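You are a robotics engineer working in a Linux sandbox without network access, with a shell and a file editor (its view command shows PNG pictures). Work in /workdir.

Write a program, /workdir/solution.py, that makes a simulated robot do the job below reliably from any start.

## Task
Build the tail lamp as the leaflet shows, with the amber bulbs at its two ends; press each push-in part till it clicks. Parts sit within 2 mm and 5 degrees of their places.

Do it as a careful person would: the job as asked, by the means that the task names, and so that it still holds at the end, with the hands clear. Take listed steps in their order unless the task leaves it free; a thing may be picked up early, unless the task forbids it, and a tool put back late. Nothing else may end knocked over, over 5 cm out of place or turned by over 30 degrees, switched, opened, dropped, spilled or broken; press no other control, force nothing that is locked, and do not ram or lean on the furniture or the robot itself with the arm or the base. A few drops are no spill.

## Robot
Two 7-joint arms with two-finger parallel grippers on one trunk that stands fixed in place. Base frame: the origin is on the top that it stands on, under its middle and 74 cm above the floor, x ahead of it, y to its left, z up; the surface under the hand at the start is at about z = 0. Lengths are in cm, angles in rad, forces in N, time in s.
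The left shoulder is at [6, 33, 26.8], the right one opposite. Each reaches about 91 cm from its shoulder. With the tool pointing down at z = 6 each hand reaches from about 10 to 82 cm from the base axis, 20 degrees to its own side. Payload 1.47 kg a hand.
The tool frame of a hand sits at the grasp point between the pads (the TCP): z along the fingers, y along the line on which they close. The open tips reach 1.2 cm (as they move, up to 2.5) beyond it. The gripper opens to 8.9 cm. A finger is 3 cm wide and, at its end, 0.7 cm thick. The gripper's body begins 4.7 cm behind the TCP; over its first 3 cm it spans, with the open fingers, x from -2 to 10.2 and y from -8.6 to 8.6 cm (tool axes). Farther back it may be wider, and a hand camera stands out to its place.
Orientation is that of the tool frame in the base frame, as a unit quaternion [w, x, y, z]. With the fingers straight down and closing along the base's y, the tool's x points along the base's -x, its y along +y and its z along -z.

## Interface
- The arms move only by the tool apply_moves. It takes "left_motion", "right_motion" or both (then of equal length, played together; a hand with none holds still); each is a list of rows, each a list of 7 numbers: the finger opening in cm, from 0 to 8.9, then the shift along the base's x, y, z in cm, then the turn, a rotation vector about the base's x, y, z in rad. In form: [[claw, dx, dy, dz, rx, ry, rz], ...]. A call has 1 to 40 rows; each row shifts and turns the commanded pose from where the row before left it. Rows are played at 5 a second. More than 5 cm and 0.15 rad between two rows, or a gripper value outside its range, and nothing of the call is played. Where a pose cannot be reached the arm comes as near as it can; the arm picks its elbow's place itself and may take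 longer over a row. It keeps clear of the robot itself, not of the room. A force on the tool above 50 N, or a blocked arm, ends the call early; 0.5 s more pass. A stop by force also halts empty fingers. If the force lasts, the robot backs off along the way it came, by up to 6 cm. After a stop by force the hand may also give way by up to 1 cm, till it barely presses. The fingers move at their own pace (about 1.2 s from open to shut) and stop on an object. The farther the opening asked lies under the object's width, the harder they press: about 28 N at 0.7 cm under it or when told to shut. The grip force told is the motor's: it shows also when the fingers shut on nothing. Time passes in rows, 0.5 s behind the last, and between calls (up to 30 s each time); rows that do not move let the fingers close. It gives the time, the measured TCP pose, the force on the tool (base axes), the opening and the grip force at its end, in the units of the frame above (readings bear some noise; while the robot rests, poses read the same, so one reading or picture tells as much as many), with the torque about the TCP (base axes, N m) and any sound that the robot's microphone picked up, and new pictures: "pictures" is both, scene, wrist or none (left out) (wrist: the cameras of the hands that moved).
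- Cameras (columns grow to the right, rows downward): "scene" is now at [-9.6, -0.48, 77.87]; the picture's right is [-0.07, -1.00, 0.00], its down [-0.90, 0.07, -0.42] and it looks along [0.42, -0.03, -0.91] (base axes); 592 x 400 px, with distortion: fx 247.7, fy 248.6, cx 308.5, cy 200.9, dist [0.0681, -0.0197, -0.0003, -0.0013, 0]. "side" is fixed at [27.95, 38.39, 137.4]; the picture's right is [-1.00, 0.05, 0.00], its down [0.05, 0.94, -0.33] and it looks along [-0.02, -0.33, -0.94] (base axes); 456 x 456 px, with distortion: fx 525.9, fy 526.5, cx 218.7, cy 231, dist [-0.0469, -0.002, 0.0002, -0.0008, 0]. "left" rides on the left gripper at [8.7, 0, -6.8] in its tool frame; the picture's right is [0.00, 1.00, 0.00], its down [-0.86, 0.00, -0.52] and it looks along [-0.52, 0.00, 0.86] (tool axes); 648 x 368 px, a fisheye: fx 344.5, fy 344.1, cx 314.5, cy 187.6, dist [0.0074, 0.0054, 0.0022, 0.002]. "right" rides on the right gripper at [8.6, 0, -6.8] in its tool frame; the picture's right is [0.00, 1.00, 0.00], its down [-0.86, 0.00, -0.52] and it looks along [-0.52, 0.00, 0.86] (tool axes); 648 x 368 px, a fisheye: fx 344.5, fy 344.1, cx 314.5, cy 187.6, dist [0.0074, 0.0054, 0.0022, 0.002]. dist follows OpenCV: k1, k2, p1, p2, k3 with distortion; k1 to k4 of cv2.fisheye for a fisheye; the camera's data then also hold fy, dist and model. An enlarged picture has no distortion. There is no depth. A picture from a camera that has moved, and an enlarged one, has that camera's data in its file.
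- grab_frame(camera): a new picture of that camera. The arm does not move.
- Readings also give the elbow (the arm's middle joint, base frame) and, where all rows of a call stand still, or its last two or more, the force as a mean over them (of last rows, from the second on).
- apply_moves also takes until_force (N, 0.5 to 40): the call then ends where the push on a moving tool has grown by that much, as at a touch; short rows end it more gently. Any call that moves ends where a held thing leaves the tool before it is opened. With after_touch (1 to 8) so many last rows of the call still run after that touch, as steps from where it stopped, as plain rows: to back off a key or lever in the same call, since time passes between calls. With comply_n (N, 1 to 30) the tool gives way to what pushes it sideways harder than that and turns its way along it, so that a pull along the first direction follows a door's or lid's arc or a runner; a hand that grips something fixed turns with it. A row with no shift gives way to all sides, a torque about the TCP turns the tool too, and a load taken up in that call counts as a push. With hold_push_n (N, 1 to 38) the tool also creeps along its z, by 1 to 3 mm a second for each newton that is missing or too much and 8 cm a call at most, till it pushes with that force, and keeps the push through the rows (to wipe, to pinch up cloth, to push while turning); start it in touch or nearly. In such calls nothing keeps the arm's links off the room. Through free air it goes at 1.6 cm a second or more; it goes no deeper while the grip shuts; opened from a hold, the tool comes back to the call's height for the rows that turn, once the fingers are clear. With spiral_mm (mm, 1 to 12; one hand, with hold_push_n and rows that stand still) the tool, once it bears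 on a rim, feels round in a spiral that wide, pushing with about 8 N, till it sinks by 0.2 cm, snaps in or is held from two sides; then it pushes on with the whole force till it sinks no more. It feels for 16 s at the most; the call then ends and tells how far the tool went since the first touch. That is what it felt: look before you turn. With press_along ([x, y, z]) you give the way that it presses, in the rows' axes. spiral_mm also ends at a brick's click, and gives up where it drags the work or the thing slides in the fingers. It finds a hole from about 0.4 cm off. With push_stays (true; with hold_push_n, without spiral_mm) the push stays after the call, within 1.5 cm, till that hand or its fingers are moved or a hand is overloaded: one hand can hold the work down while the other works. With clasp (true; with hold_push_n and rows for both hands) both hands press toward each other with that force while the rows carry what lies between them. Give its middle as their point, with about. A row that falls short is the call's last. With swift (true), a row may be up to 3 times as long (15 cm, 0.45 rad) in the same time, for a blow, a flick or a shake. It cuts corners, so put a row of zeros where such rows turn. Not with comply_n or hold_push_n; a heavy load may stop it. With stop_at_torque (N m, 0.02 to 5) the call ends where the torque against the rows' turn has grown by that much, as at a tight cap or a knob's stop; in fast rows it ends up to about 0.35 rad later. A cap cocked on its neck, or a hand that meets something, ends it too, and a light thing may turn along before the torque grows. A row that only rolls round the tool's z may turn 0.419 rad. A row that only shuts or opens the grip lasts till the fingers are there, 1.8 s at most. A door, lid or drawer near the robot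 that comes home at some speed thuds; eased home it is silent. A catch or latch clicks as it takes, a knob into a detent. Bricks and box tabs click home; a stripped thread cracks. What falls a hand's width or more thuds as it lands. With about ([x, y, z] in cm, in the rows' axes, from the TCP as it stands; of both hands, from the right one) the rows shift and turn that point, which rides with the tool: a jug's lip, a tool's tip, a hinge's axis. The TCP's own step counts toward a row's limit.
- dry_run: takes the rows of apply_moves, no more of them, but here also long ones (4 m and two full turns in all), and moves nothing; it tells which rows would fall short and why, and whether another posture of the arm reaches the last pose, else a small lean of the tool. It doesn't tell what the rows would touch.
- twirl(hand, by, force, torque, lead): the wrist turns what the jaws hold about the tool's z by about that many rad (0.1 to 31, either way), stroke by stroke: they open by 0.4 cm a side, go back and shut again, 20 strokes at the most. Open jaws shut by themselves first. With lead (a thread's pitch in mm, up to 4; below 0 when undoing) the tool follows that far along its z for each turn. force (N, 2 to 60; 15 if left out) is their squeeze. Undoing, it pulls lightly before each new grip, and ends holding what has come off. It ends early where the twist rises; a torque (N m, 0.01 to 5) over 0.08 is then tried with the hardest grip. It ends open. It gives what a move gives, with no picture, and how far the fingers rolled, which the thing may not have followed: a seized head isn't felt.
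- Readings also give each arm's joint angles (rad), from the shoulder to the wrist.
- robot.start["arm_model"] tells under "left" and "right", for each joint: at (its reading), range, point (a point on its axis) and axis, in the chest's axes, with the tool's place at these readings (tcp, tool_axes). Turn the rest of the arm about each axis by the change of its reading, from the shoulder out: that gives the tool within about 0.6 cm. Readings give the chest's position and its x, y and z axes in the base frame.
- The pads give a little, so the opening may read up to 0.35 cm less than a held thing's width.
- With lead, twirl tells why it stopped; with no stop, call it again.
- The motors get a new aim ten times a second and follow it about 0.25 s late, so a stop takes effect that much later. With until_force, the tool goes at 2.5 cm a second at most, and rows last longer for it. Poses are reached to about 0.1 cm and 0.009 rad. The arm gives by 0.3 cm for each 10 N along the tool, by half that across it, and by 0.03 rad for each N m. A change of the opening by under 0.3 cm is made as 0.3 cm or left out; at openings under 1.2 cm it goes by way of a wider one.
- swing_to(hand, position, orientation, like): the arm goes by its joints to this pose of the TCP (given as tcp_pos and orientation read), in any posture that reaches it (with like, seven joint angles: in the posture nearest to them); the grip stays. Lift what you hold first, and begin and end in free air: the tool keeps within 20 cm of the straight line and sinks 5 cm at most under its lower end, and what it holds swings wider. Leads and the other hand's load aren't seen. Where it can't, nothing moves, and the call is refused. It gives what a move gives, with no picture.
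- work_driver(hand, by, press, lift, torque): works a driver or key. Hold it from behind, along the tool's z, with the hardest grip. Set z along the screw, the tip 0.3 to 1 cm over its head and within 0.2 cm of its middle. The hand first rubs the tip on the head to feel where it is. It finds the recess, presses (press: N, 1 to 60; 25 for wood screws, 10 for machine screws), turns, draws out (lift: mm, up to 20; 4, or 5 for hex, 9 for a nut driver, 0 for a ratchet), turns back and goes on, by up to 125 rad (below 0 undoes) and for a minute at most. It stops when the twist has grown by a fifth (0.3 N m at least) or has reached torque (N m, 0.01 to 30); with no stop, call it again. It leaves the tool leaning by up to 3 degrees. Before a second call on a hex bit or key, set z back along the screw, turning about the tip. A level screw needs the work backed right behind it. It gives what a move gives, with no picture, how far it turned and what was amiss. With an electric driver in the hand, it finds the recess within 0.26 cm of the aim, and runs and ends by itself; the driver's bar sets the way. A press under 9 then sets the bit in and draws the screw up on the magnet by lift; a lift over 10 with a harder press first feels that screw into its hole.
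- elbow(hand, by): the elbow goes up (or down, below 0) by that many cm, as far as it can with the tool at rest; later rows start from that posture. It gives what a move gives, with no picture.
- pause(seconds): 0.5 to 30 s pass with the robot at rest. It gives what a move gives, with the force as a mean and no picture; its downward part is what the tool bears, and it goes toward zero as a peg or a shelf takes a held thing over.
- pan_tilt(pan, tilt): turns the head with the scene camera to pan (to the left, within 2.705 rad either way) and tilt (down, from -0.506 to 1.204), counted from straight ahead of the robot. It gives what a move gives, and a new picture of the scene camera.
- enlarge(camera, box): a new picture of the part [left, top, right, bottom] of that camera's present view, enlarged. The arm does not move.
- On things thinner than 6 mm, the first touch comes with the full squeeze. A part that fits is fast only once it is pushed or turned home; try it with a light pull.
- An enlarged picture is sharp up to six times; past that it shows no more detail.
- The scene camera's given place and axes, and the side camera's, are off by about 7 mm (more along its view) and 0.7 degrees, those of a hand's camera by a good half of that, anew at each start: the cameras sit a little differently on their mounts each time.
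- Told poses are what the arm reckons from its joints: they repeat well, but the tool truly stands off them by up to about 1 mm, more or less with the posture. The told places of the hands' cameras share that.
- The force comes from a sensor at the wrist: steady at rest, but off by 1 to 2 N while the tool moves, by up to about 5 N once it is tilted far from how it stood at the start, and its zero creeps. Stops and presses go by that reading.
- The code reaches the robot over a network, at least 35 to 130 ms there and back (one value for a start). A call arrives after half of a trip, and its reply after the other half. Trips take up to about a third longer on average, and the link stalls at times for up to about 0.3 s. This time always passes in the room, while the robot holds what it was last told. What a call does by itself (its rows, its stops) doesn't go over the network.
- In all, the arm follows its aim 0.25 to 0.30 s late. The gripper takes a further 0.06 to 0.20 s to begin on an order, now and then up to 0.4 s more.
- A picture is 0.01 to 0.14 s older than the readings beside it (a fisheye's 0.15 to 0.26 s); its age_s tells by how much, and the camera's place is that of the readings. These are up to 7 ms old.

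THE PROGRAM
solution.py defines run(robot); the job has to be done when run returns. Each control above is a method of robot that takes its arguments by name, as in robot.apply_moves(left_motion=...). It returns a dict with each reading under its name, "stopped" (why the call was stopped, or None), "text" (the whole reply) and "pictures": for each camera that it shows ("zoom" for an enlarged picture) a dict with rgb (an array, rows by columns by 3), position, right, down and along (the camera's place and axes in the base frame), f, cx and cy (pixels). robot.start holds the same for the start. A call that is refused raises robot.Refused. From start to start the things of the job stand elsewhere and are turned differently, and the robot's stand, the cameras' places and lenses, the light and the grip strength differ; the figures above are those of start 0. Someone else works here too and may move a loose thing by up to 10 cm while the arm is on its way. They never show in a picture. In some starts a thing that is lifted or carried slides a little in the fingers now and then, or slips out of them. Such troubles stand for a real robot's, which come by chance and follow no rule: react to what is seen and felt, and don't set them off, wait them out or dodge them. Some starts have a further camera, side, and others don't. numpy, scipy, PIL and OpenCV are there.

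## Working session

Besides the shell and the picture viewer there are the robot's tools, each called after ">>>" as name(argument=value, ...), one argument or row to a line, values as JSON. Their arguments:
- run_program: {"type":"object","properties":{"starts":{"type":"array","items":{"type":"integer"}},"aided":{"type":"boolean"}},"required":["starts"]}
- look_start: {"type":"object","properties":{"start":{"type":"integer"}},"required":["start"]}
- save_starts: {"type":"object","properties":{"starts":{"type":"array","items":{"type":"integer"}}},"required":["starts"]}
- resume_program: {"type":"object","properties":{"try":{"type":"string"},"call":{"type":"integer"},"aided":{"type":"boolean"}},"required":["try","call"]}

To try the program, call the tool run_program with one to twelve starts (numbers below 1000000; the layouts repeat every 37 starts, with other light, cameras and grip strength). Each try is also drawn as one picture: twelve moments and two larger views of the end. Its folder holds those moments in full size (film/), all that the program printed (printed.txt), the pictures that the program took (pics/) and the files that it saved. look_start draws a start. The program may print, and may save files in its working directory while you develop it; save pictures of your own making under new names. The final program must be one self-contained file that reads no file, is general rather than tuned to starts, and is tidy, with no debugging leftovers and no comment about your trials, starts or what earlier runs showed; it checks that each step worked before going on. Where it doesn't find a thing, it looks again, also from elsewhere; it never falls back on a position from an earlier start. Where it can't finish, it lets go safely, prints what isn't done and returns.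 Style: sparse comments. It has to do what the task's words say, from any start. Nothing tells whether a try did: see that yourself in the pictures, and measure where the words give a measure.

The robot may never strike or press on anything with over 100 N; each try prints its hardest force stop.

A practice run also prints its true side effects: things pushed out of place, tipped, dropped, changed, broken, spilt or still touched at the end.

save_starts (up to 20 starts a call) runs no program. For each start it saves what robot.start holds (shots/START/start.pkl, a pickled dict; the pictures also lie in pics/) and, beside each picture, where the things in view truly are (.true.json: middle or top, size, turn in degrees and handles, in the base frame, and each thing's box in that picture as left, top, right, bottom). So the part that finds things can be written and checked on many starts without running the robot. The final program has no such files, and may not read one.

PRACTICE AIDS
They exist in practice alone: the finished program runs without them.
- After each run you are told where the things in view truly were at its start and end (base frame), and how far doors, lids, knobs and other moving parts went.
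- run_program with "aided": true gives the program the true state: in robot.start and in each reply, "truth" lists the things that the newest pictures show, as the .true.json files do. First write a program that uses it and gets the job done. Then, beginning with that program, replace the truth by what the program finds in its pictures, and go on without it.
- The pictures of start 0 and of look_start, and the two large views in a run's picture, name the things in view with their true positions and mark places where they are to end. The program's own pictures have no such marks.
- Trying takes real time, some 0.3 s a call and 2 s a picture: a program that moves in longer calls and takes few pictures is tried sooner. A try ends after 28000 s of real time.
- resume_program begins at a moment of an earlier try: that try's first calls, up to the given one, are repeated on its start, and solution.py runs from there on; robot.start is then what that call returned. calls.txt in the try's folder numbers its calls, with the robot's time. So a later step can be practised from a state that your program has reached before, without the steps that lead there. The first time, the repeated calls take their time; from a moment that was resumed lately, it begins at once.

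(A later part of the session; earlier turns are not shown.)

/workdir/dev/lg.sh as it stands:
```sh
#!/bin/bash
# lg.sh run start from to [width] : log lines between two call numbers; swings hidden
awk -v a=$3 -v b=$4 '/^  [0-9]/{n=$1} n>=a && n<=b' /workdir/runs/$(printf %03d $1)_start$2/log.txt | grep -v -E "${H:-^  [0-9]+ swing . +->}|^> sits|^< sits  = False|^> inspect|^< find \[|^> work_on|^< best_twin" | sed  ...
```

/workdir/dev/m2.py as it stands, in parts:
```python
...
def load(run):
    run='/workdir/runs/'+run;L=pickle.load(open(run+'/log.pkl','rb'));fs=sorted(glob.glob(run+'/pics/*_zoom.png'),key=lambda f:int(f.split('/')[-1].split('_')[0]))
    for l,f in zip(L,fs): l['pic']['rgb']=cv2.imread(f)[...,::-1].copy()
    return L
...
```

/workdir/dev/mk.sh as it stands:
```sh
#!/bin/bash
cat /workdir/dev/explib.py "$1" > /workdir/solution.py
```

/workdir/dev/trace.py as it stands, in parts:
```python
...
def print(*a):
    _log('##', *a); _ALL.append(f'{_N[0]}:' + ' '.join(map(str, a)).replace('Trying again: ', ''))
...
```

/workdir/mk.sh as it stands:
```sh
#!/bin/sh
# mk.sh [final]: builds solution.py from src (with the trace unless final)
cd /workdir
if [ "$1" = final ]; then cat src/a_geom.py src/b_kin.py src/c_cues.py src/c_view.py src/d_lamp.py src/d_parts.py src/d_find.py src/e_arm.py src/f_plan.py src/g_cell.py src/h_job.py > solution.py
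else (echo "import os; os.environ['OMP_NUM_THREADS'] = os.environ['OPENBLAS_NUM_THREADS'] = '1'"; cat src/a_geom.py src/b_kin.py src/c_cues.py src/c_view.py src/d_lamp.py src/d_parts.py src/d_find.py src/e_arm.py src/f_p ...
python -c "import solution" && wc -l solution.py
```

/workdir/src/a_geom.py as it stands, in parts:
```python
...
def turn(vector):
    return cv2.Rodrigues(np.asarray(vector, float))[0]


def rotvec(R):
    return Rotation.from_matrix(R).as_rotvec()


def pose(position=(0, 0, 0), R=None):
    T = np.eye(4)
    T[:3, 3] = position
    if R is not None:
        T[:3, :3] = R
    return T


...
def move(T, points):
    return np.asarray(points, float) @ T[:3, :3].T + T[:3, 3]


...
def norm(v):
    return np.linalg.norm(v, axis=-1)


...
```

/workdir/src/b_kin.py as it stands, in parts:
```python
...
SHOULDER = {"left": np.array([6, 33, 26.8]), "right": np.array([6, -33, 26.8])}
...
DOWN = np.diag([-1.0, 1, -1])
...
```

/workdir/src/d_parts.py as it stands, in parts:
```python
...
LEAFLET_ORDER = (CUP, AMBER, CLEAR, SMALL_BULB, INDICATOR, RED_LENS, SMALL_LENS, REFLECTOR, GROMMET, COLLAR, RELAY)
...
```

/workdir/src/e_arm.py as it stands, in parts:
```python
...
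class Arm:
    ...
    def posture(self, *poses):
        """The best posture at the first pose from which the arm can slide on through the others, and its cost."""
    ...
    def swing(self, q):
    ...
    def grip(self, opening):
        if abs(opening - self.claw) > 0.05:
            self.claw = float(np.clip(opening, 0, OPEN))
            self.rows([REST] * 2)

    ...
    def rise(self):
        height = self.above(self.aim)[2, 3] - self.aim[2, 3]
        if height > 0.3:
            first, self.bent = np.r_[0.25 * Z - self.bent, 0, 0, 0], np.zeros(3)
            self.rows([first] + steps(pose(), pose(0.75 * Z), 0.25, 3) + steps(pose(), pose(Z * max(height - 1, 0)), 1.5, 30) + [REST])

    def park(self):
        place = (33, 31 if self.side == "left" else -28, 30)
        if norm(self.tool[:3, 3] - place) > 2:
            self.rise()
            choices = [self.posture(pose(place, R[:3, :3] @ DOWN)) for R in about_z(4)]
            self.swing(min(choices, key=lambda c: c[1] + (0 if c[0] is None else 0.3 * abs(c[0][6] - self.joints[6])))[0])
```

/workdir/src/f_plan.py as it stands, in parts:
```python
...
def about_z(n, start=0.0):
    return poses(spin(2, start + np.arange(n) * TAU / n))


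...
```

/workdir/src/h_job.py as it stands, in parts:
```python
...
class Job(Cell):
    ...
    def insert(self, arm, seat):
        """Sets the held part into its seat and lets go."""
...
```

```bash
cd /workdir && F='grep -v -E "^ [0-9]+ [lr] \[0 0 0\] -> .* w8\.|^> line_up|^> insert|^> make_room|^> pick"'; (dev/lg.sh 18 16 330 460 170; echo; dev/lg.sh 18 1 414 480 170) | eval $F
```

```text
< inspect = [left [V74 V75 V76]] <clear bulb [29.4 17.84 0.98] t89 y-1 s1.00>
< direct <clear bulb [29.4 17.84 0.98] t89 y-1 s1.00> {[26.86 2.04 2.9 ] t0 y146} = [4.44 {[-0.31 -1.78 4.46] t150 y-100} 1.96 {[26.86 2.04 3.12] t0 y146}] pitch 30 tip [
 338 l [0 0 0] -> [28.2 19.81 12.1 ] t0 F[0 -0.2 0.3] w2.62 g0 
 341 l [0 0 -7.82]  -> [29.49 20.4 2.92] t59 F[0.6 0 0.1] w2.62 g0 
 342 l [0 0 0] -> [29.49 20.42 2.95] t59 F[0.7 0 0.1] w1.75 g24 
 343 l [0 0 8.32] -> [29.45 20.43 11.2 ] t59 F[0.7 -0.1 0.1] w1.75 g24 
< find_held V77 = <clear bulb [-0.37 0.02 3.19] t151 y90 s0.58> moved [-0.03 0.02 -0.04] [-1.47 0.01 -2.59]
< find_held V78 = <clear bulb [-0.37 0.02 3.19] t151 y90 s0.63> moved [0 0 0] [0 0 0]
< refit_housing [V78] = [{[24.43 3.57 0.01] t0 y146} 0.87] moved [-0.14 -0.01 0.01] -0.000
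< line_up = [{[25.68 0.46 7.41] t151 y-124} False]
 351 l [-0.13 0 -5.37]  -> [25.7 0.49 8.21] t30 F[-0.1 0.1 0.9] w1.75 g23 STOP touch 
 352 l [0 0 0] hold_push_n=8 spiral_mm=3 -> [25.44 0.96 8.25] t30 F[-2.9 2.9 6 ] w1.25 g2 STOP the held thing left the tool [-0.23, 0.51, 0.05]
## Trying again: the clear bulb slipped out.
 353 l [0 0 2.71] -> [25.49 0.81 10.79] t30 F[-0.2 0.1 0.3] w1.18 g0 
< inspect = [left [V79 V80 V81]] <clear bulb [28.72 43.73 3.04] t1 y90 s0.55>
< direct <clear bulb [28.72 43.73 3.04] t1 y90 s0.55> {[26.72 2.03 2.9 ] t0 y146} = [1.16 {[0 0 4.61] t180 y-116} 1.96 {[26.72 2.03 2.7 ] t0 y146}] pitch -0 tip [0 0 2.1]
 365 l [0 0 0] -> [27.63 45.75 14.27] t0 F[0.1 -0.2 0.2] w2.70 g0 
 367 l [0.01 0.01 -4.78]  -> [28.72 43.76 5.91] t1 F[0 0 0] w2.70 g0 
 368 l [0 0 0] -> [28.71 43.78 5.82] t1 F[0.1 -0.2 0.2] w1.98 g28 
 369 l [0 0 6.78] -> [28.71 43.7 12.68] t1 F[0.3 -0.3 -0.3] w1.98 g28 
< find_held V82 = <clear bulb [-0.01 0.04 2.74] t179 y-116 s0.75> moved [-0.01 0.04 -0.04] [0 0.01 0 ]
< find_held V83 = <clear bulb [-0.01 0.04 2.74] t179 y-116 s0.67> moved [0 0 0] [0 0 0]
< refit_housing [V83] = [{[24.57 3.65 0.06] t0 y146} 0.75] moved [0.14 0.07 0.05] -0.002
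< line_up = [{[26.88 2.16 7.59] t179 y30} True]
 376 l [0.13 0.06 -5.34]  -> [26.93 2.15 9.33] t1 F[0.2 0 -0.1] w1.98 g28 STOP touch 
## Trying again: the hand met something on its way down.
 377 l [0 0 3.31] -> [26.86 2.21 12.67] t1 F[0.3 0 -0.1] w1.98 g28 
> put_aside left
> set_down left {[29.32 17.84 4.64] t179 y-60}
 379 l [0 0 -8.6]  -> [29.3 17.89 4.7 ] t0 F[0 -0.3 0.4] w1.98 g27 STOP touch 
 380 l [0 0 0] -> [29.3 17.89 4.69] t0 F[0.2 -0.4 0.2] w3.00 g0 
 381 l [0 0 5.82] -> [29.32 17.89 10.54] t0 F[0.4 0 0 ] w3.00 g0 
< inspect = [left [V84 V85 V86]] <clear bulb [29.29 17.92 1.94] t4 y65 s1.00>
< direct <clear bulb [29.29 17.92 1.94] t4 y65 s1.00> {[26.86 2.1 2.9 ] t0 y146} = [1.13 {[0 0 4.61] t180 y-49} 1.96 {[26.86 2.1 2.7 ] t0 y146}] pitch -0 tip [0 0 2.1] pi
 392 l [0 0 0] -> [30.42 19.87 13.16] t0 F[0.4 0 0.2] w2.62 g0 
 394 l [-0.01 0.04 -6 ]  -> [29.52 17.92 4.68] t4 F[0.6 -0.2 0.1] w2.62 g0 
 395 l [0 0 0] -> [29.52 17.92 4.68] t4 F[0.6 -0.1 0.1] w1.98 g28 
 396 l [0 0 8.08] -> [29.46 17.93 12.78] t4 F[0.5 -0.2 -0.1] w1.98 g28 
< find_held V87 = <clear bulb [0.04 0.04 2.69] t173 y140 s0.81> moved [0.07 0.04 -0.06] [-0.18 0.01 -2.98]
< find_held V88 = <clear bulb [0.04 0.04 2.69] t173 y140 s0.78> moved [0 0 0] [0 0 0]
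< refit_housing [V88] = [{[24.57 3.71 0.04] t0 y146} 0.80] moved [0 0.06 0.04] 0.002
< line_up = [{[26.76 2.42 7.51] t173 y106} True]
 403 l [0 0.06 -5.35]  -> [26.82 2.41 8.53] t7 F[0.6 -0.2 0.5] w1.98 g28 STOP touch 
 404 l [0 0 0] hold_push_n=8 spiral_mm=3 -> [27.02 2.38 8.37] t7 F[-9.6 -0.2 11.2] w1.98 g28 [0.12, 0.03, -0.12]
 405 l [0 0 4.6] -> [27.34 2.5 12.74] t7 F[0.8 -0.1 -0.4] w1.98 g28 
< find_held V89 = <clear bulb [0.04 0.04 2.69] t173 y140 s0.62> moved [0 0 0] [0 0 0]
< refit_housing [V89] = [{[24.51 3.61 0.03] t0 y146} 0.77] moved [-0.05 -0.1 0.03] 0.000
< line_up = [{[26.95 1.81 7.5 ] t173 y-67} True]
 409 l [-0.05 -0.1 -5.31]  -> [26.94 1.81 8.44] t7 F[0.4 -0.4 1.2] w1.98 g28 STOP touch 
 410 l [0 0 0] hold_push_n=8 spiral_mm=3 -> [26.69 1.4 8.25] t8 F[-0.1 0 1.1] w1.98 g28 STOP it sank and bears again, or is held from two sides [-0.22, -0.35, -0.09]
 411 l [0 0 4.33] -> [26.79 1.38 12.59] t7 F[0.6 0.1 -0.5] w1.98 g27 
< find_held V90 = <clear bulb [-0.02 0.03 2.66] t180 y140 s0.81> moved [-0.07 -0.01 -0.02] [0 -0.11 0 ]
< refit_housing [V90] = [{[24.57 3.69 0.05] t0 y146} 0.77] moved [0.05 0.08 0.05] 0.000
< find_held V91 = <clear bulb [-0.02 0.03 2.66] t180 y140 s0.77> moved [0 0 0] [0 0 0]
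< refit_housing [V91] = [{[24.57 3.7 0.05] t0 y146} 0.80] moved [0.01 0.01 0.04] -0.000
< line_up = [{[26.84 2.19 7.5 ] t180 y99} True]
 418 l [-0.03 -0.04 -5.33]  -> [26.87 2.28 8.36] t0 F[0.8 0 0.1] w1.94 g28 STOP touch 
 419 l [0 0 0] hold_push_n=8 spiral_mm=3 -> [26.75 2.01 8.28] t1 F[0.6 0.3 -0.3] w1.94 g28 STOP it sank and bears again, or is held from two sides [-0.18, -0.23, -0.04]
## Trying again: the clear bulb does not find its seat.
 420 l [0 0 4.29] -> [26.75 2.01 12.56] t1 F[0.7 -0.1 -0.4] w1.94 g28 
> put_aside left
> set_down left {[29.15 18.01 4.56] t180 y-30}
 422 l [0 0 -8.6]  -> [29.17 18.03 4.66] t0 F[0.2 0.2 0.3] w1.94 g28 STOP touch 
 423 l [0 0 0] -> [29.17 18.03 4.65] t0 F[0.4 -0.1 -0.4] w3.04 g0 
 424 l [0 0 5.85] -> [29.16 18.08 10.5 ] t0 F[0.5 -0.1 -0.2] w3.04 g0 
< inspect = [left [V92 V93 V94]] <clear bulb [29.3 17.99 1.96] t1 y5 s1.00>
< direct <clear bulb [29.3 17.99 1.96] t1 y5 s1.00> {[26.87 2.16 2.9 ] t0 y146} = [1.16 {[0 0 4.61] t180 y17} 1.96 {[26.87 2.16 2.7 ] t0 y146}] pitch -0 tip [0 0 2.1] pic
 435 l [0 0 0] -> [27.21 16.92 13.23] t0 F[0.8 -0.1 -0.2] w2.62 g0 
 437 l [0 0 -5.87]  -> [29.36 18.03 4.61] t1 F[0.5 0 -0.1] w2.62 g0 
 438 l [0 0 0] -> [29.36 18.03 4.62] t1 F[0.5 0.1 0.1] w1.98 g28 
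 439 l [0 0 7.91] -> [29.35 18.09 12.54] t1 F[0.5 0.1 -0.2] w1.98 g28 
< find_held V95 = <clear bulb [-0.02 0.07 2.6 ] t179 y16 s0.76> moved [-0.01 0.07 -0.05] [-0.01 0.02 -0.02]
< find_held V96 = <clear bulb [-0.02 0.07 2.6 ] t179 y16 s0.73> moved [0 0 0] [0 0 0]
< refit_housing [V96] = [{[24.51 3.69 0.04] t0 y146} 0.84] moved [-0.06 -0.02 0.04] -0.001
< line_up = [{[26.73 2.13 7.44] t179 y162} True]
 446 l [-0.05 0.03 -5.35]  -> [26.78 2.12 8.43] t1 F[0.1 0.1 0.6] w1.94 g28 STOP touch 
 447 l [0 0 0] hold_push_n=8 spiral_mm=3 -> [26.56 1.87 8.28] t2 F[0.1 0 0.1] w1.98 g28 STOP it sank and bears again, or is held from two sides [-0.22, -0.2, -0.12]
 448 l [0 0 4.23] -> [26.65 1.84 12.61] t2 F[0.3 0 -0.4] w1.98 g28 
< find_held V97 = <clear bulb [-0.02 0.07 2.6 ] t179 y16 s0.74> moved [0 0 0] [0 0 0]
< refit_housing [V97] = [{[24.52 3.68 0.04] t0 y146} 0.89] moved [0.01 0 0.04] -0.000
< line_up = [{[26.74 2.12 7.44] t179 y169} True]
 452 l [0.03 0.02 -5.31]  -> [26.74 2.12 8.41] t1 F[0.1 -0.2 0.3] w1.98 g28 STOP touch 
 453 l [0 0 0] hold_push_n=8 spiral_mm=3 -> [26.62 1.96 8.3 ] t2 F[1 0.5 8.1] w1.98 g28 [-0.13, -0.1, -0.09]
 454 l [0 0 4.59] -> [26.49 2.12 12.6 ] t1 F[0.3 -0.1 -0.4] w1.98 g28 
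< find_held V98 = <clear bulb [-0.02 0.07 2.6 ] t179 y16 s0.74> moved [0 0 0] [0 0 0]
< refit_housing [V98] = [{[24.54 3.71 0.02] t0 y146} 0.86] moved [0.01 0.03 0.02] -0.000
< line_up = [{[26.75 2.16 7.43] t179 y155} True]
 458 l [-0.02 -0.01 -5.4 ]  -> [26.77 2.2 8.42] t1 F[0 0.1 0.6] w1.98 g28 STOP touch 
 459 l [0 0 0] hold_push_n=8 spiral_mm=3 -> [26.2 2.24 8.25] t2 F[3.3 -1.2 3.5] w1.98 g28 [-0.59, 0.07, -0.15]
## Trying again: the clear bulb does not find its seat.
 460 l [0 0 4.65] -> [25.9 2.49 12.57] t1 F[0 -0.5 -0.1] w1.98 g28 
> put_aside left
> set_down left {[29.33 17.85 4.5 ] t179 y-30}

< inspect = [left [V87 V88 V89]] <clear bulb [18.63 7.78 0.99] t90 y150 s1.00>
< direct <clear bulb [18.63 7.78 0.99] t90 y150 s1.00> {[27.65 -4.13 2.9 ] t0 y32} = [6.18 {[0.93 1.55 4.46] t150 y59} 1.96 {[27.65 -4.13 3.12] t0 y32}] pitch 30 tip [0.2
 427 l [0 0 0] -> [20.53 8.9 12.28] t0 F[0.1 0.4 -0.5] w2.64 g0 
 429 l [0 0 -7.84]  -> [19.98 10.01 2.87] t60 F[0.7 0.6 -0.3] w2.64 g0 
 430 l [0 0 0] -> [19.98 10.01 2.87] t60 F[0.3 0.4 -0.3] w1.81 g28 
 431 l [0 0 8.45] -> [19.93 9.99 11.33] t60 F[0.3 0.4 -0.5] w1.81 g28 
< find_held V90 = <clear bulb [-0.34 -0.01 3.18] t150 y-109 s0.55> moved [-0.01 -0.01 -0.02] [-1.49 0.01 -2.58]
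< find_held V91 = <clear bulb [-0.34 -0.01 3.18] t150 y-109 s0.60> moved [0 0 0] [0 0 0]
< refit_housing [V91] = [{[25.33 -5.57 -0.03] t0 y32} 0.87] moved [0.01 0.03 -0.03] -0.003
< line_up = [{[27.33 -2.24 7.35] t150 y101} False]
 442 l [0.02 0.04 -5.43]  -> [27.39 -2.28 8.16] t30 F[0.4 0.9 0.3] w1.81 g28 STOP touch 
 443 l [0 0 0] hold_push_n=8 spiral_mm=3 -> [27.35 -2.07 8.5 ] t30 F[0.8 0.8 1.8] w1.20 g2 STOP the held thing left the tool [-0.04, 0.24, 0.35]
## Trying again: the clear bulb slipped out.
 444 l [0 0 2.46] -> [27.34 -2.02 10.92] t30 F[0.2 0.4 -0.5] w1.08 g0 
> search clear bulb
> survey [27.35 -2.07 1 ] 30 [reflector cup amber bulb clear bulb small bulb indicator lens] True
< survey = None 
 <red lens [44.71 -32.58 3.19] t0 y87 s0.55>
 <relay [16.95 -33.46 1.29] t92 y-70 s0.55>
 <round reflector [22.56 -48.16 0.94] t34 y2 s0.53>
 <round reflector [23.67 -37.87 1.8 ] t4 y-0 s0.46>
 <indicator lens [36.04 -27.81 3.24] t0 y63 s0.50>
 <indicator lens [47.57 -48.03 3.02] t6 y56 s0.38>
 <small lens [39.31 -45.79 2.64] t0 y51 s0.59>
 <amber bulb [25.03 12.87 0.97] t90 y-10 s0.56>
 <steel collar [32.6 15.42 2.17] t1 y0 s0.61>
 <steel collar [47.78 15.59 0.78] t75 y32 s0.57>
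 <grommet [15.9 39.41 0.92] t3 y-0 s0.54>
 <grommet [15.08 30.14 0.91] t177 y-0 s0.43>
 <small bulb [39.61 15.62 2.18] t1 y0 s0.58>
 <clear bulb [21.75 -1.24 3.09] t107 y68 s0.23>
< inspect = [left [V96 V97 V98]] <clear bulb [21.78 -0.26 2.71] t90 y122 s0.23>
< direct <clear bulb [21.78 -0.26 2.71] t90 y122 s0.23> {[27.67 -4.09 2.9 ] t0 y32} = None
< direct <clear bulb [21.78 -0.26 2.71] t90 y122 s0.23> {[27.67 -4.09 2.9 ] t0 y32} = None
> restage left <clear bulb [21.78 -0.26 2.71] t90 y122 s0.23> {[2.77 0 2.9 ] t0 y0}
< restage = False
## Trying again: the fingers find no way to the clear bulb.
## Trying again: the clear bulb is not where it was.
## GAVE UP
```

```bash
cd /workdir && python3 dev/lv.py 18 16:77,78,83,96 1:90,91 s=.72 g=.7
```

```text
(no output)
```

View /workdir/pics/m.png

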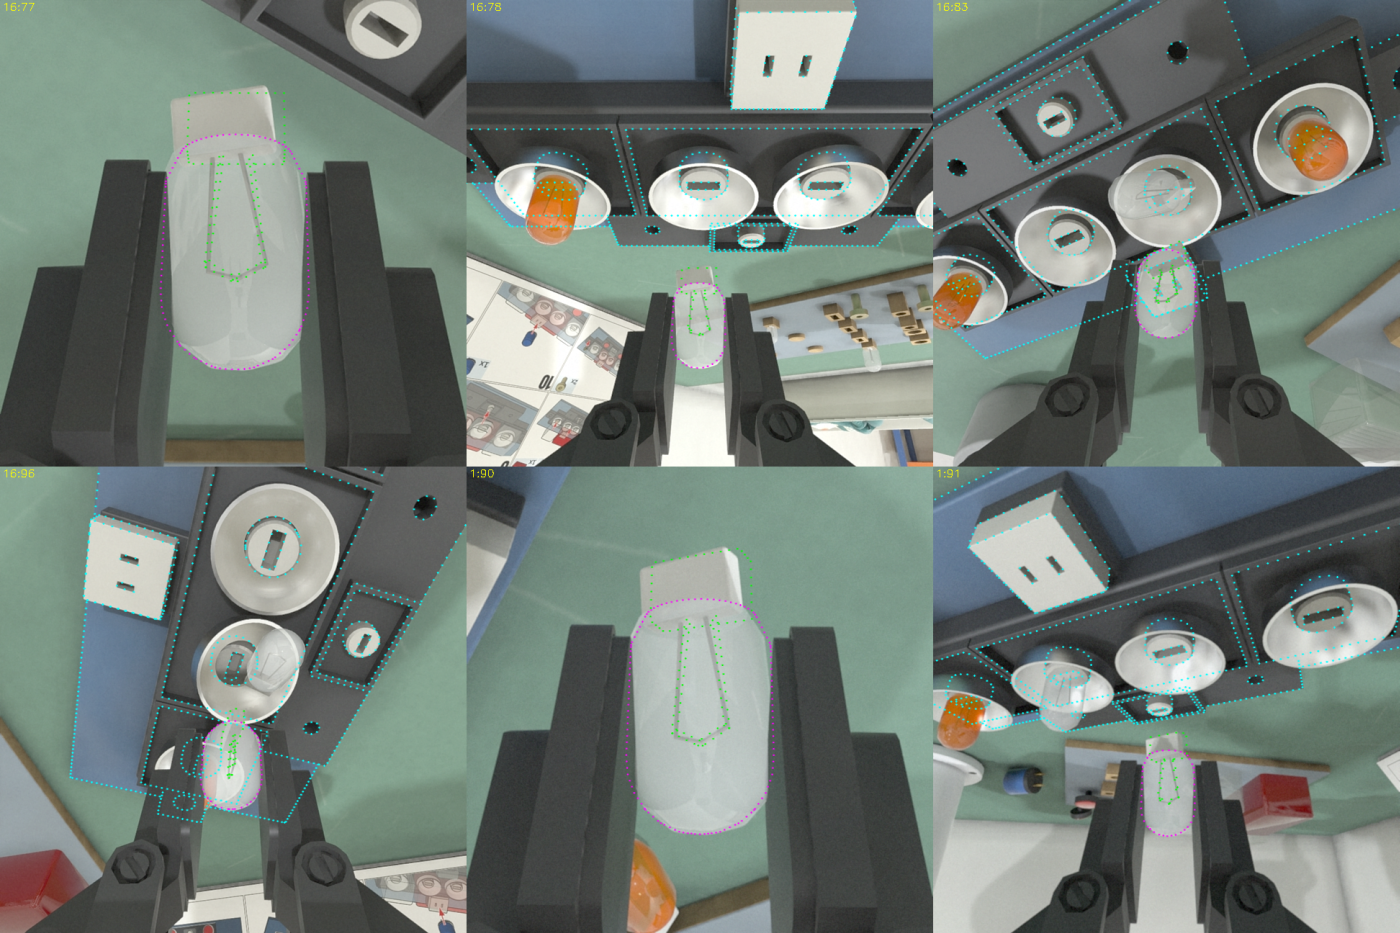

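```bash
cd /workdir && F='grep -v -E "^ [0-9]+ [lr] \[0 0 0\] -> .* w8\.|^> line_up|^> insert|^> make_room|^> pick"'; (dev/lg.sh 18 9 699 713 190; echo; dev/lg.sh 18 1 935 949 190; echo; dev/lg.sh 18 0 605 620 190; echo; dev/lg.sh 18 9 410 440 170) | eval $F; grep -c "" runs/018_*/log.txt >/dev/null; for s in 12 9 4 16 0 1 3 7; do grep -E "find_held" runs/018_start$s/log.txt | sed -E 's/.*find_held (V[0-9]+) = <([a-z ]+) .*moved \[([^]]*)\].*/\1 \2 : \3/' | awk -v s=$s -F: '{split($2,a," "); if (a[1]^2+a[2]^2+a[3]^2>0.03) printf "%s:%s %s|", s,$1,$2}'; done; grep -E "swing.* w[0-7]\.[0-9]+ g[0-2] " runs/018_*/log.txt | wc -l
```

```text
< inspect = [left [V149 V150 V151]] <steel collar [19.95 24.79 1.03] t43 y-1 s0.62>
< direct <steel collar [19.95 24.79 1.03] t43 y-1 s0.62> {[34.81 -10.28 1.6 ] t0 y-89} = [4.07 {[-0.23 -0.78 4.27] t170 y-107} 1.60 {[34.81 -10.28 2.02] t0 y3}] pitch -10 tip [-0.36 -1.19 1.
 705 l [0 0 0] -> [20.52 21.53 13.12] t17 F[-0.1 0.1 -0.7] w2.28 g0 
 710 l [0.31 -0.08 -7.94]  -> [19.51 26.48 7.9 ] t52 F[-0.2 0.2 -0.6] w2.28 g0 
 711 l [0 0 0] -> [19.51 26.48 7.9 ] t52 F[-0.2 0.1 -0.6] w0.72 g0 
 712 l [0 0 0] -> [19.49 26.48 7.93] t52 F[-0.4 0.2 -0.5] w2.33 g0 
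## Trying again: the fingers missed the steel collar.
 713 l [0 0 3.93] -> [19.49 26.42 11.91] t52 F[-0.2 0.5 -0.9] w2.33 g0 

< inspect = [right [V196 V197]] <relay [17.02 -33.55 1.37] t91 y-68 s0.55>
< direct <relay [17.02 -33.55 1.37] t91 y-68 s0.55> {[22.44 -0.98 2.3 ] t0 y32} = None
< direct <relay [17.02 -33.55 1.37] t91 y-68 s0.55> {[22.44 -0.98 2.3 ] t0 y32} = None
> restage right <relay [17.02 -33.55 1.37] t91 y-68 s0.55> {[0 5.54 2.3 ] t0 y0}
< direct <relay [34.65 -17.4 1.46] t90 y-120 s1.00> {[22.44 -0.98 2.3 ] t0 y32} = None
< direct <relay [34.65 -17.4 1.46] t90 y-150 s1.00> {[22.44 -0.98 2.3 ] t0 y32} = [2.73 {[1.87 0.97 4.65] t130 y28} 2.80 {[22.44 -0.98 2.55] t0 y32}] pitch 50 tip [0.18 0.09 3.05] pick tilt 
 943 r [0 0 0] -> [23.96 -37.5 11.98] t23 F[0.6 0.5 0.7] w3.48 g0 
 946 r [0 0 -8.52]  -> [17.52 -33.32 10.02] t49 F[0.9 0.3 0.3] w3.48 g0 
 947 r [0 0 0] -> [17.51 -33.32 9.95] t49 F[0.9 0.3 0.2] w1.96 g0 
 948 r [0 0 0] -> [17.51 -33.32 9.94] t49 F[0.9 0.6 0.4] w3.48 g0 
## Trying again: the fingers missed the relay.
 949 r [0 0 1.49] -> [17.47 -33.31 11.47] t49 F[1.1 0.2 0.1] w3.48 g0 

< inspect = [left [V130 V131 V132]] <grommet [14.86 36.23 0.91] t2 y-0 s0.54>
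< direct <grommet [14.86 36.23 0.91] t2 y-0 s0.54> {[38.33 -10.59 1.45] t0 y155} = [3.48 {[0.61 0.15 3.68] t150 y14} 2.20 {[38.33 -10.59 1.69] t0 y-39}] pitch 30 tip [-0.61 -0.15 1.5 ] pick 
 615 l [0 0 0] -> [21.39 35.79 13.01] t17 F[0.7 0 -0.6] w2.84 g0 
 617 l [0 0 -7.97]  -> [15.5 36.39 10.78] t32 F[0.8 -0.4 -0.8] w2.84 g0 
 618 l [0 0 0] -> [15.5 36.39 10.78] t32 F[0.8 -0.3 -0.7] w1.76 g0 
 619 l [0 0 0] -> [15.5 36.39 10.77] t32 F[0.8 -0.6 -0.5] w2.84 g0 
## Trying again: the fingers missed the grommet.
 620 l [0 0 1] -> [15.55 36.39 11.84] t32 F[0.5 -0.5 -0.9] w2.84 g0 

 410 r [0 0 7.76] -> [32.3 -36.2 12.66] t1 F[-0.7 -0.4 0.4] w4.20 g27 
< find_held V93 = <small lens [-0.02 -0.04 2.25] t180 y-90 s0.90> moved [-0.02 -0.04 -0.04] [0 0 0]
< find_held V94 = <small lens [0.02 -0.03 2.23] t176 y-90 s0.86> moved [0.04 0 -0.02] [0 0.08 0 ]
< refit_housing [V94] = [{[34.56 4.11 0 ] t0 y-89} 0.73] moved [0.04 -0.01 0 ] -0.002
< find_held V95 = <small lens [0.02 -0.03 2.23] t176 y-90 s0.92> moved [0 0 0] [0 0 0]
< refit_housing [V95] = [{[34.55 4.16 0 ] t0 y-89} 0.81] moved [0 0.03 0 ] 0.003
< line_up = [{[29.37 3.99 6.68] t176 y1} True]
 420 r [0.01 0.05 -6.09]  -> [29.39 4.01 7.28] t4 F[-0.4 -0.2 0.7] w4.20 g28 STOP touch 
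 421 r [0 0 0] hold_push_n=8 spiral_mm=3 -> [29.5 4.03 7.04] t4 F[-2.3 -1.3 4.8] w4.20 g27 STOP it sank and bears again, or is held from two sides [0.12, 0.02, -0.24]
 422 r [0 0 5.45] -> [29.5 3.99 12.37] t4 F[-0.7 -0.2 0.2] w4.20 g28 
< find_held V96 = <small lens [0.02 -0.03 2.23] t176 y-90 s0.93> moved [0 0 0] [0 0 0]
< refit_housing [V96] = [{[34.56 4.13 -0.01] t0 y-89} 0.78] moved [0.01 -0.02 -0.01] 0.000
< line_up = [{[29.38 3.97 6.66] t176 y1} True]
 426 r [0.03 -0.02 -6.1 ]  -> [29.39 3.98 7.28] t4 F[-0.5 -0.5 0.7] w4.20 g27 STOP touch 
 427 r [0 0 0] hold_push_n=8 spiral_mm=3 -> [29.43 3.87 7.02] t4 F[-0.8 0.1 1.9] w4.20 g27 STOP it sank and bears again, or is held from two sides [0.04, -0.11, -0.21]
## Trying again: the small lens does not find its seat.
 428 r [0 0 5.53] -> [29.41 3.86 12.45] t4 F[-1 -0.4 -0.1] w4.20 g27 
> put_aside right
> set_down right {[19.76 -6.19 3.82] t176 y60}
 431 r [0 0 -9.25]  -> [19.73 -6.25 4.08] t5 F[-0.4 -0.4 0.9] w4.20 g28 STOP touch 
 432 r [0 0 0] -> [19.73 -6.25 4.08] t5 F[-0.3 -0.6 0.1] w5.21 g0 
 433 r [0 0 7.2] -> [19.73 -6.24 11.33] t5 F[-0.5 -0.1 0.6] w5.21 g0 
12:V97 indicator lens   0.04 0.01 0.32|9:V21 reflector cup   -0.01  0.01 -0.22|9:V88 red lens   -0.   -0.03  0.21|16:V71 amber bulb   -0.26  0.01  0.49|16:V72 amber bulb    0.31 -0.02 -0.57|0:V164 steel collar   0.31 0.05 0.03|401
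```

```bash
cd /workdir && python3 dev/lv.py 18 9:93,94,95 16:70,71,72 s=.72 g=.8 crop=4;  dev/lg.sh 18 16 268 330 170 | grep -v -E "^ [0-9]+ [lr] \[0 0 0\] -> .* w8\.|^> line_up|^> insert|^> make_room|^> pick"
```

```text
 268 l [0 0 0] -> [36.19 15.52 3.44] t40 F[-0.4 0.5 0.3] w2.93 g0 
 269 l [0 0 7.51] -> [36.24 15.47 10.93] t40 F[-0.6 0.6 0.1] w2.93 g0 
< restage = True
< work_on = False
< inspect = [left [V64 V65 V66]] <amber bulb [36.42 15.86 0.99] t90 y150 s1.00>
< direct <amber bulb [36.42 15.86 0.99] t90 y150 s1.00> {[16.78 8.93 2.9 ] t0 y146} = [3.50 {[0.28 1.45 4.44] t160 y79} 1.96 {[16.78 8.93 3.12] t0 y146}] pitch 20 tip [0.
 281 l [0 0 0] -> [34.46 14.75 12.21] t0 F[-0.4 0.5 0.1] w2.58 g0 
 284 l [0 0 -7.89]  -> [37.67 18.11 3.15] t70 F[0.8 -0.3 1.2] w2.58 g0 STOP touch 
## Trying again: the fingers met something beside the amber bulb.
 285 l [0 0 7.22] -> [37.61 18.1 10.31] t70 F[0.9 0.2 0 ] w2.58 g0 
< inspect = [left [V67 V68 V69]] <amber bulb [36.42 15.92 0.98] t88 y150 s1.00>
< direct <amber bulb [36.42 15.92 0.98] t88 y150 s1.00> {[16.78 8.93 2.9 ] t0 y146} = [4.87 {[0.28 1.45 4.44] t160 y79} 1.96 {[16.78 8.93 3.12] t0 y146}] pitch 20 tip [0.
 297 l [0 0 0] -> [35.28 17.86 12.14] t0 F[-0.4 0 -0.1] w2.74 g0 
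 300 l [0 0 -7.88]  -> [37.67 18.11 2.86] t68 F[1.1 -0.2 0.8] w2.74 g0 STOP touch 
 301 l [0 0 0] -> [37.67 18.11 2.86] t68 F[1.2 -0.2 0.3] w1.94 g20 
 302 l [0 0 8.23] -> [37.75 18.12 11.11] t68 F[1.3 -0.3 -0.2] w1.94 g21 
< find_held V70 = <amber bulb [-0.88 0.06 2.95] t161 y76 s0.89> moved [-0.07 0.06 -0.09] [-0.02 -0.02 -0.06]
< find_held V71 = <amber bulb [-1.14 0.07 3.44] t179 y75 s0.49> moved [-0.26 0.01 0.49] [0 -0.35 0 ]
< refit_housing [V71] = [{[24.7 3.59 0 ] t0 y146} 0.81] moved [0.16 -0.1 0.01] -0.002
 311 l [0 0 1] -> [18.1 10.19 13.45] t19 F[0.4 -0.1 0 ] w1.94 g20 
< find_held V72 = <amber bulb [-0.83 0.05 2.87] t167 y75 s0.79> moved [0.31 -0.02 -0.57] [0 0.26 0 ]
< refit_housing [V72] = [{[24.6 3.62 0.04] t0 y146} 0.83] moved [-0.11 0.02 0.03] 0.002
< find_held V73 = <amber bulb [-0.83 0.05 2.87] t167 y75 s0.89> moved [0 0 0] [0 0 0]
< refit_housing [V73] = [{[24.56 3.58 0.03] t0 y146} 0.79] moved [-0.03 -0.03 0.02] -0.001
< line_up = [{[15.73 7.81 7.42] t167 y-139} False]
 318 l [-0.06 -0.03 -5.35]  -> [15.79 7.92 8.08] t13 F[1.1 0.3 -0.2] w1.94 g20 STOP touch 
 319 l [0 0 0] hold_push_n=8 spiral_mm=3 -> [15.36 7.62 7.61] t15 F[1.3 0.2 0.7] w1.94 g20 STOP it sank and bears again, or is held from two sides [-0.41, -0.27, -0.43]
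 320 l [0 0 0] hold_push_n=5 -> [15.38 7.57 7.58] t15 F[0.2 2 6.3] w1.94 g21 
 321 l [0 0 0] -> [15.38 7.58 7.6 ] t16 F[-0.3 0.3 0.1] w2.51 g0 
 322 l [0 0 3.48] -> [15.31 7.6 10.99] t15 F[-0.2 0.3 -0.1] w2.51 g0 
> press left amber bulb {[9.36 0 2.9 ] t0 y0}
 323 l [0 0 0] -> [15.32 7.6 10.98] t15 F[0.1 0 0.2] w0.00 g20 
 325 l [0 0 -1.86]  -> [16.81 8.84 9.06] t0 F[0 0.3 0.6] w0.00 g20 STOP touch 
 326 l [0 0 0] hold_push_n=32 -> [16.82 8.77 8.92] t0 F[-0.5 4.7 32.1] w0.00 g22 HEARD snap 
 327 l [0.26 -0.59 2.98] -> [16.82 8.74 10.55] t1 F[-0.4 0.2 0.2] w0.00 g20 
< press = True
```

View /workdir/pics/m.png

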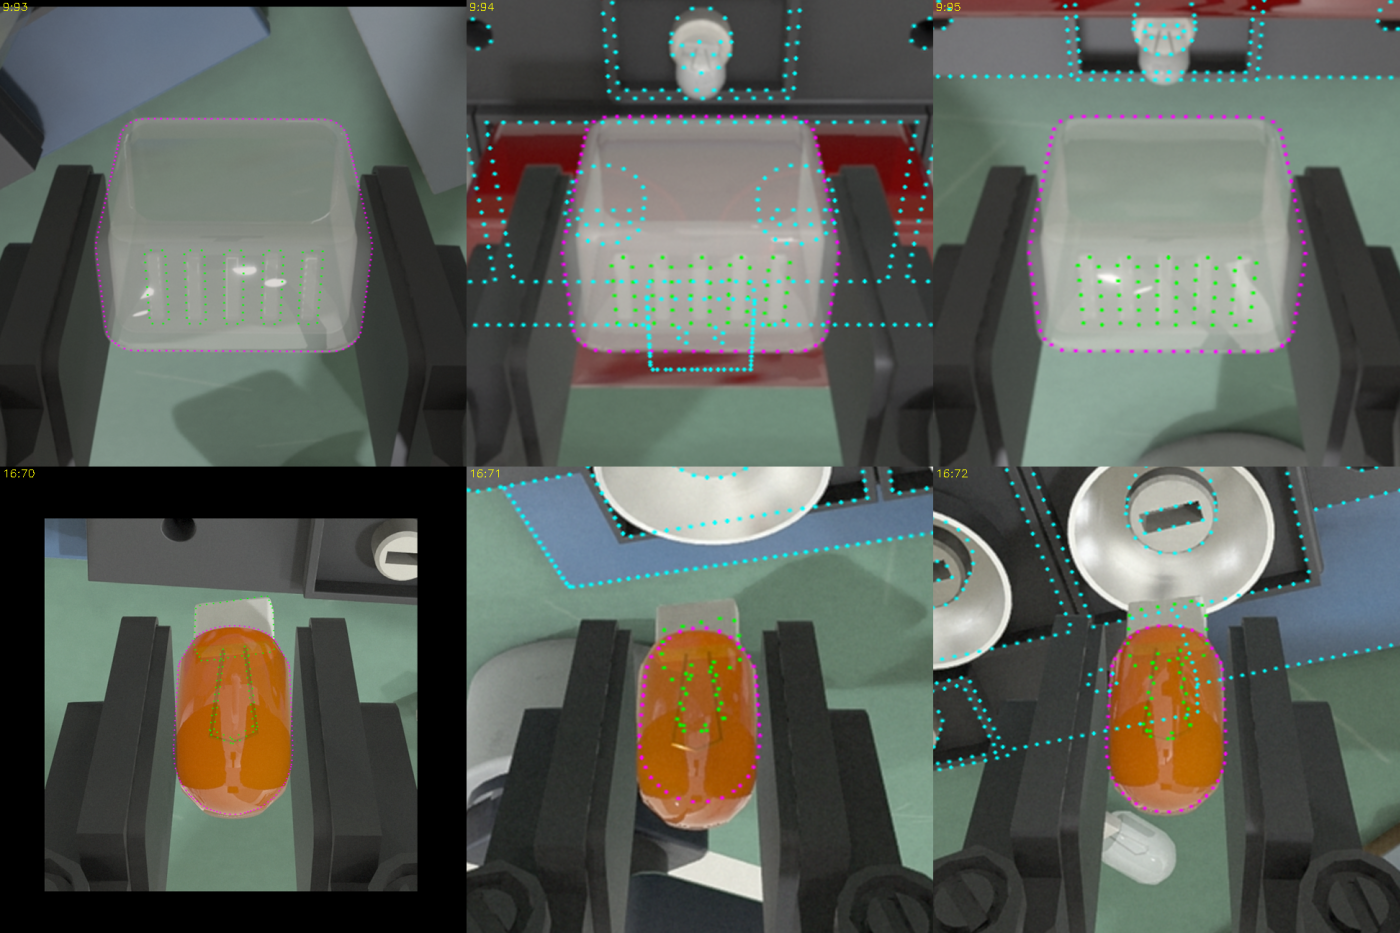

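```bash
cd /workdir && cat > dev/inhand.py <<'E'
import sys,glob,pickle,numpy as np
sys.path.insert(0,'/workdir'); from solution import *
K={k.name:k for k in LEAFLET_ORDER}; N={'small bulb':'small plate bulb','small lens':'small plate lens'}
E={}
for d in sorted(glob.glob('runs/%03d_start*'%int(sys.argv[1]))):
    L=pickle.load(open(d+'/log.pkl','rb'))
    for n,l in enumerate(L):
        if not l.get('held') or not l['truth'] or not l['fits']: continue
        name,P,_=l['held']; k=K[name]; f=[T for m,T in l['fits'] if m==name]
        ts=[t for t in l['truth'] if t['name']==N.get(name,name)]
        if not f or not ts: continue
        mid=Z*{'amber bulb':1.87,'clear bulb':1.87,'small bulb':1.2}.get(name,k.height/2)
        c=move(f[0],mid); p=move(l['tool']@P,mid); t=min((np.array(t['middle']) for t in ts),key=lambda m:norm(m-c))
        if norm(t-c)>1.5: continue
        R=l['tool'][:3,:3]; e=(c-t)@R; e0=(p-t)@R
        E.setdefault(name,[]).append((e,e0,l['tag'][:5]))
        if abs(e[2])>0.17 or norm(e-e0)>0.17: print(d[9:],n,name,l['tag'][:5],'fit',e.round(2),'prior',e0.round(2))
for name,v in E.items():
    v=[x for x in v if x[2]=='study']; a=np.array([x[0] for x in v]); b=np.array([x[1] for x in v])
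    print(name,len(v),'fit',a.mean(0).round(2),a.std(0).round(2),'prior',b.mean(0).round(2),b.std(0).round(2))
E
python3 -c "
import pickle;L=pickle.load(open('/workdir/runs/018_start9/log.pkl','rb'));print(L[21]['truth'][:2])"; python3 dev/inhand.py 18
```

```text
[{'name': 'tail lamp housing', 'centre': [34.5, 4.0, 1.9], 'size': [32.0, 15.6, 3.8], 'yaw': -89.0, 'tilt': 0, 'foot_top_z': [0.0, 3.8]}, {'name': 'reflector cup', 'centre': [15.5, 3.8, 8.6], 'size': [4.8, 4.8, 1.8], 'yaw': 69.0, 'tilt': 1, 'foot_top_z': [7.7, 9.5]}]Traceback (most recent call last):
  File "/workdir/dev/inhand.py", line 13, in <module>
    c=move(f[0],mid); p=move(l['tool']@P,mid); t=min((np.array(t['middle']) for t in ts),key=lambda m:norm(m-c))
                                                 ~~~^^^^^^^^^^^^^^^^^^^^^^^^^^^^^^^^^^^^^^^^^^^^^^^^^^^^^^^^^^^^
  File "/workdir/dev/inhand.py", line 13, in <genexpr>
    c=move(f[0],mid); p=move(l['tool']@P,mid); t=min((np.array(t['middle']) for t in ts),key=lambda m:norm(m-c))
                                                               ~^^^^^^^^^^
KeyError: 'middle'
```

```bash
cd /workdir && sed -i "s/t\['middle'\]/t['centre']/" dev/inhand.py && python3 dev/inhand.py 18; python3 - <<'E'
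import pickle,glob
for d in sorted(glob.glob('/workdir/runs/018_*')):
    L=pickle.load(open(d+'/log.pkl','rb'))
    for n in (96,97) if d.endswith('12') else (20,21,87,88) if d.endswith('t9') else ():
        l=L[n]; print(d[-2:],n,l['tag'],l['held'] and l['held'][0],l['width'])
E
grep -E "(apply|swing).* w[0-7]\.[0-9]+ g[0-9] " runs/018_*/log.txt | awk '{print}' | wc -l;  awk 'FNR==1{h=0} /^> insert|^< find_held/{h=1} /^> press|^< work_on|^##|set_down|hold_push/{h=0} h&&/ g[0-3] /{print FILENAME,$0}' runs/018_*/log.txt | cut -c1-150
```

```text
## start0 164 steel collar study fit [0.06 0.06 0.05] prior [-0.26  0.01  0.02]
## start1 134 indicator lens line_ fit [ 0.08 -0.03 -0.18] prior [ 0.08 -0.03 -0.18]
## start12 81 clear bulb study fit [ 0.1  -0.05 -0.18] prior [ 0.15 -0.09 -0.09]
## start12 97 indicator lens line_ fit [ 0.17 -0.   -0.11] prior [ 0.12 -0.01 -0.43]
## start16 71 amber bulb line_ fit [-0.22  0.02  0.35] prior [ 0.06  0.02 -0.15]
## start16 72 amber bulb line_ fit [ 0.07  0.07 -0.18] prior [-0.25  0.08  0.39]
## start16 73 amber bulb line_ fit [ 0.08  0.09 -0.2 ] prior [ 0.08  0.09 -0.2 ]
## start16 90 clear bulb line_ fit [ 0.12  0.06 -0.18] prior [ 0.19  0.06 -0.15]
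## start16 95 clear bulb study fit [ 0.06  0.   -0.19] prior [ 0.08 -0.07 -0.14]
## start16 132 indicator lens line_ fit [ 0.08  0.17 -0.19] prior [ 0.04  0.15 -0.08]
## start4 66 clear bulb study fit [-0.03 -0.02 -0.18] prior [-0.07 -0.04 -0.09]
## start4 96 small lens study fit [ 0.05 -0.1  -0.18] prior [-0.01 -0.05 -0.13]
## start7 100 small lens line_ fit [ 0.11  0.05 -0.19] prior [ 0.11  0.05 -0.19]
## start9 21 reflector cup study fit [-0.   -0.01 -0.18] prior [ 0.01 -0.02  0.03]
## start9 22 reflector cup line_ fit [-0.02 -0.05 -0.18] prior [-0.02 -0.05 -0.18]
## start9 53 amber bulb study fit [-0.04  0.1  -0.17] prior [ 0.04  0.1  -0.07]
## start9 54 amber bulb line_ fit [ 0.08  0.   -0.28] prior [ 0.08  0.   -0.28]
## start9 64 clear bulb line_ fit [ 0.18  0.04 -0.21] prior [ 0.18  0.04 -0.21]
## start9 68 clear bulb study fit [-0.07  0.02 -0.17] prior [-0.04  0.01 -0.07]
## start9 79 indicator lens line_ fit [ 0.01  0.08 -0.21] prior [-0.04  0.08 -0.08]
## start9 84 indicator lens line_ fit [-0.01 -0.02 -0.2 ] prior [-0.01 -0.02 -0.2 ]
## start9 88 red lens study fit [ 0.02 -0.1  -0.17] prior [ 0.02 -0.08 -0.37]
## start9 93 small lens study fit [-0.02 -0.13 -0.2 ] prior [-0.   -0.09 -0.16]
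## start9 100 small lens study fit [ 0.11 -0.01 -0.22] prior [ 0.09  0.04 -0.12]
## start9 101 small lens line_ fit [ 0.04  0.01 -0.26] prior [ 0.04  0.01 -0.26]
## reflector cup 31 fit [-0.03  0.   -0.04] [0.07 0.07 0.05] prior [-0.03 -0.01 -0.02] [0.07 0.07 0.04]
## amber bulb 14 fit [-0.06  0.01 -0.05] [0.05 0.07 0.06] prior [-0.03 -0.01 -0.01] [0.07 0.06 0.05]
## clear bulb 21 fit [-0.01  0.01 -0.1 ] [0.08 0.06 0.06] prior [-0.02 -0.02 -0.06] [0.08 0.06 0.05]
## small bulb 8 fit [-0.05 -0.02 -0.  ] [0.08 0.04 0.04] prior [-0.05 -0.04  0.02] [0.09 0.05 0.03]
## indicator lens 17 fit [-0.02  0.01 -0.09] [0.09 0.08 0.05] prior [-0.03  0.02 -0.1 ] [0.11 0.07 0.05]
## red lens 8 fit [ 0.02 -0.05 -0.06] [0.06 0.05 0.06] prior [ 0.01 -0.04 -0.1 ] [0.06 0.05 0.11]
## small lens 8 fit [ 0.07 -0.05 -0.15] [0.05 0.05 0.05] prior [ 0.04 -0.02 -0.12] [0.05 0.05 0.04]
## steel collar 14 fit [-0.02 -0.   -0.02] [0.06 0.07 0.04] prior [-0.01 -0.02  0.01] [0.1  0.07 0.04]
12 96 study_hold/work_on indicator lens 5.8
12 97 line_up/g indicator lens 5.8
t9 20 look_round/inspect None 8.88
t9 21 study_hold/work_on reflector cup 4.72
t9 87 look_round/inspect None 8.88
t9 88 study_hold/work_on red lens 5.8
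1369
runs/018_start4/log.txt   578 swing l   -> [18.94 -3.58 12.18] t9 F[0.  0.3 0.2] w1.93 g3   
```

```bash
cd /workdir && cat > dev/e10.py <<'E'
def _run(robot):
    job = Job(robot); a, b = job.arms['left'], job.arms['right']; out = []
    def high(arm):
        arm.rise(); arm.swing(min([arm.posture(pose((24, SHOULDER[arm.side][1], 52), R[:3, :3] @ DOWN)) for R in about_z(4)], key=lambda c: c[1])[0])
    def ask(arm, T, w, tag):
        row = np.r_[w, T[:3, 3] - arm.tool[:3, 3], rotvec(T[:3, :3] @ arm.tool[:3, :3].T)]
        try: s = robot.dry_run(**{arm.side + '_motion': [row.tolist()]})
        except robot.Refused as e: s = {'text': 'REFUSED ' + str(e)}
        out.append((tag, arm.side, T, w, arm.joints, {k: v for k, v in s.items() if k != 'pictures'}))
    def tool(tip, lean, yaw, bearing=0.0):
        R = turn(Z * bearing) @ turn(Y * lean) @ turn(Z * yaw) @ DOWN
        return pose(tip - R[:, 2] * 2.5, R)
    b.park(); high(b)
    for yaw in (np.pi, np.pi / 2):
        a.grip(2.9); a.swing(a.posture(tool(np.array([28, 33, 14.]), 0.4, yaw))[0])
        for lean in (0.2, 0.4, 0.6, 0.8, 1.0):
            for r in (8, 9, 10, 11, 12, 14, 16, 18, 21):
                ask(a, tool(np.array([6 + r, 33, 1.3]), lean, yaw), 2.9, ('own', yaw, lean, r))
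    high(a)
    for yaw in (np.pi, np.pi / 2, -np.pi / 2):
        b.grip(2.9); b.swing(b.posture(tool(np.array([26, 26, 14.]), 0.0, yaw))[0])
        for lean, bearing in ((0, 0), (0.3, 0), (0.3, -np.pi / 2), (0.6, -np.pi / 2), (0.45, -np.pi / 4), (0.7, -np.pi / 4)):
            for r in (8, 9, 10, 11, 12, 14, 16):
                ask(b, tool(np.array([6 + r, 33, 1.3]), lean, yaw - bearing, bearing), 2.9, ('far', yaw, lean, bearing, r))
    pickle.dump(out, open('dry.pkl', 'wb'))
E
./mk.sh dev dev/e10.py
```

```text
1894 solution.py
```

>>> run_program(
  starts=[9],
  aided=true,
)

```text
start 9: the program ran to its end; ended at 52 s after 228 calls; force stops 0; side effects: none; picture: runs/021_start9/film.png
truly, at the start (base frame, cm): tail lamp housing middle [34.5, 4.0, 1.9], turned -89.0 degrees; reflector cup middle [45.8, 26.1, 1.8], turned 52.0 degrees; reflector cup middle [43.8, 33.4, 1.8], turned 3.0 degrees; reflector cup middle [34.9, 48.3, 1.4], turned 163.0 degrees; reflector cup middle [35.8, 36.2, 1.8], turned -90.0 degrees; steel collar middle [19.9, 24.7, 1.0], turned 7.0 degrees; steel collar middle [33.8, 31.5, 2.0], turned 19.0 degrees; amber bulb middle [26.6, 34.1, 2.8], turned -174.0 degrees; clear bulb middle [32.5, 42.4, 2.8], turned 147.0 degrees; clear bulb middle [25.8, 39.4, 2.8], turned -171.0 degrees; amber bulb middle [25.6, 28.9, 2.8], turned -50.0 degrees; small plate bulb middle [38.7, 24.4, 1.2], turned 29.0 degrees; red lens middle [47.4, -24.9, 3.0], turned 85.0 degrees; indicator lens middle [33.6, -19.6, 3.2], turned -93.0 degrees; indicator lens middle [19.6, -17.9, 3.2], turned -3.0 degrees; small plate lens middle [32.4, -36.3, 2.5], turned 10.0 degrees
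truly, at the end (base frame, cm): tail lamp housing middle [34.5, 4.0, 1.9], turned -89.0 degrees; reflector cup middle [45.8, 26.1, 1.8], turned 52.0 degrees; reflector cup middle [43.8, 33.4, 1.8], turned 3.0 degrees; reflector cup middle [34.9, 48.3, 1.4], turned 163.0 degrees; reflector cup middle [35.8, 36.2, 1.8], turned -90.0 degrees; steel collar middle [19.9, 24.7, 1.0], turned 7.0 degrees; steel collar middle [33.8, 31.5, 2.0], turned 19.0 degrees; amber bulb middle [26.6, 34.1, 2.8], turned -174.0 degrees; clear bulb middle [32.5, 42.4, 2.8], turned 147.0 degrees; clear bulb middle [25.8, 39.4, 2.8], turned -171.0 degrees; amber bulb middle [25.6, 28.9, 2.8], turned -50.0 degrees; small plate bulb middle [38.7, 24.4, 1.2], turned 29.0 degrees; red lens middle [47.4, -24.9, 3.0], turned 85.0 degrees; indicator lens middle [33.6, -19.6, 3.2], turned -93.0 degrees; indicator lens middle [19.6, -17.9, 3.2], turned -3.0 degrees; small plate lens middle [32.4, -36.3, 2.5], turned 10.0 degrees
12 calls 0 pics 48s cpu 1s 97MB |
```

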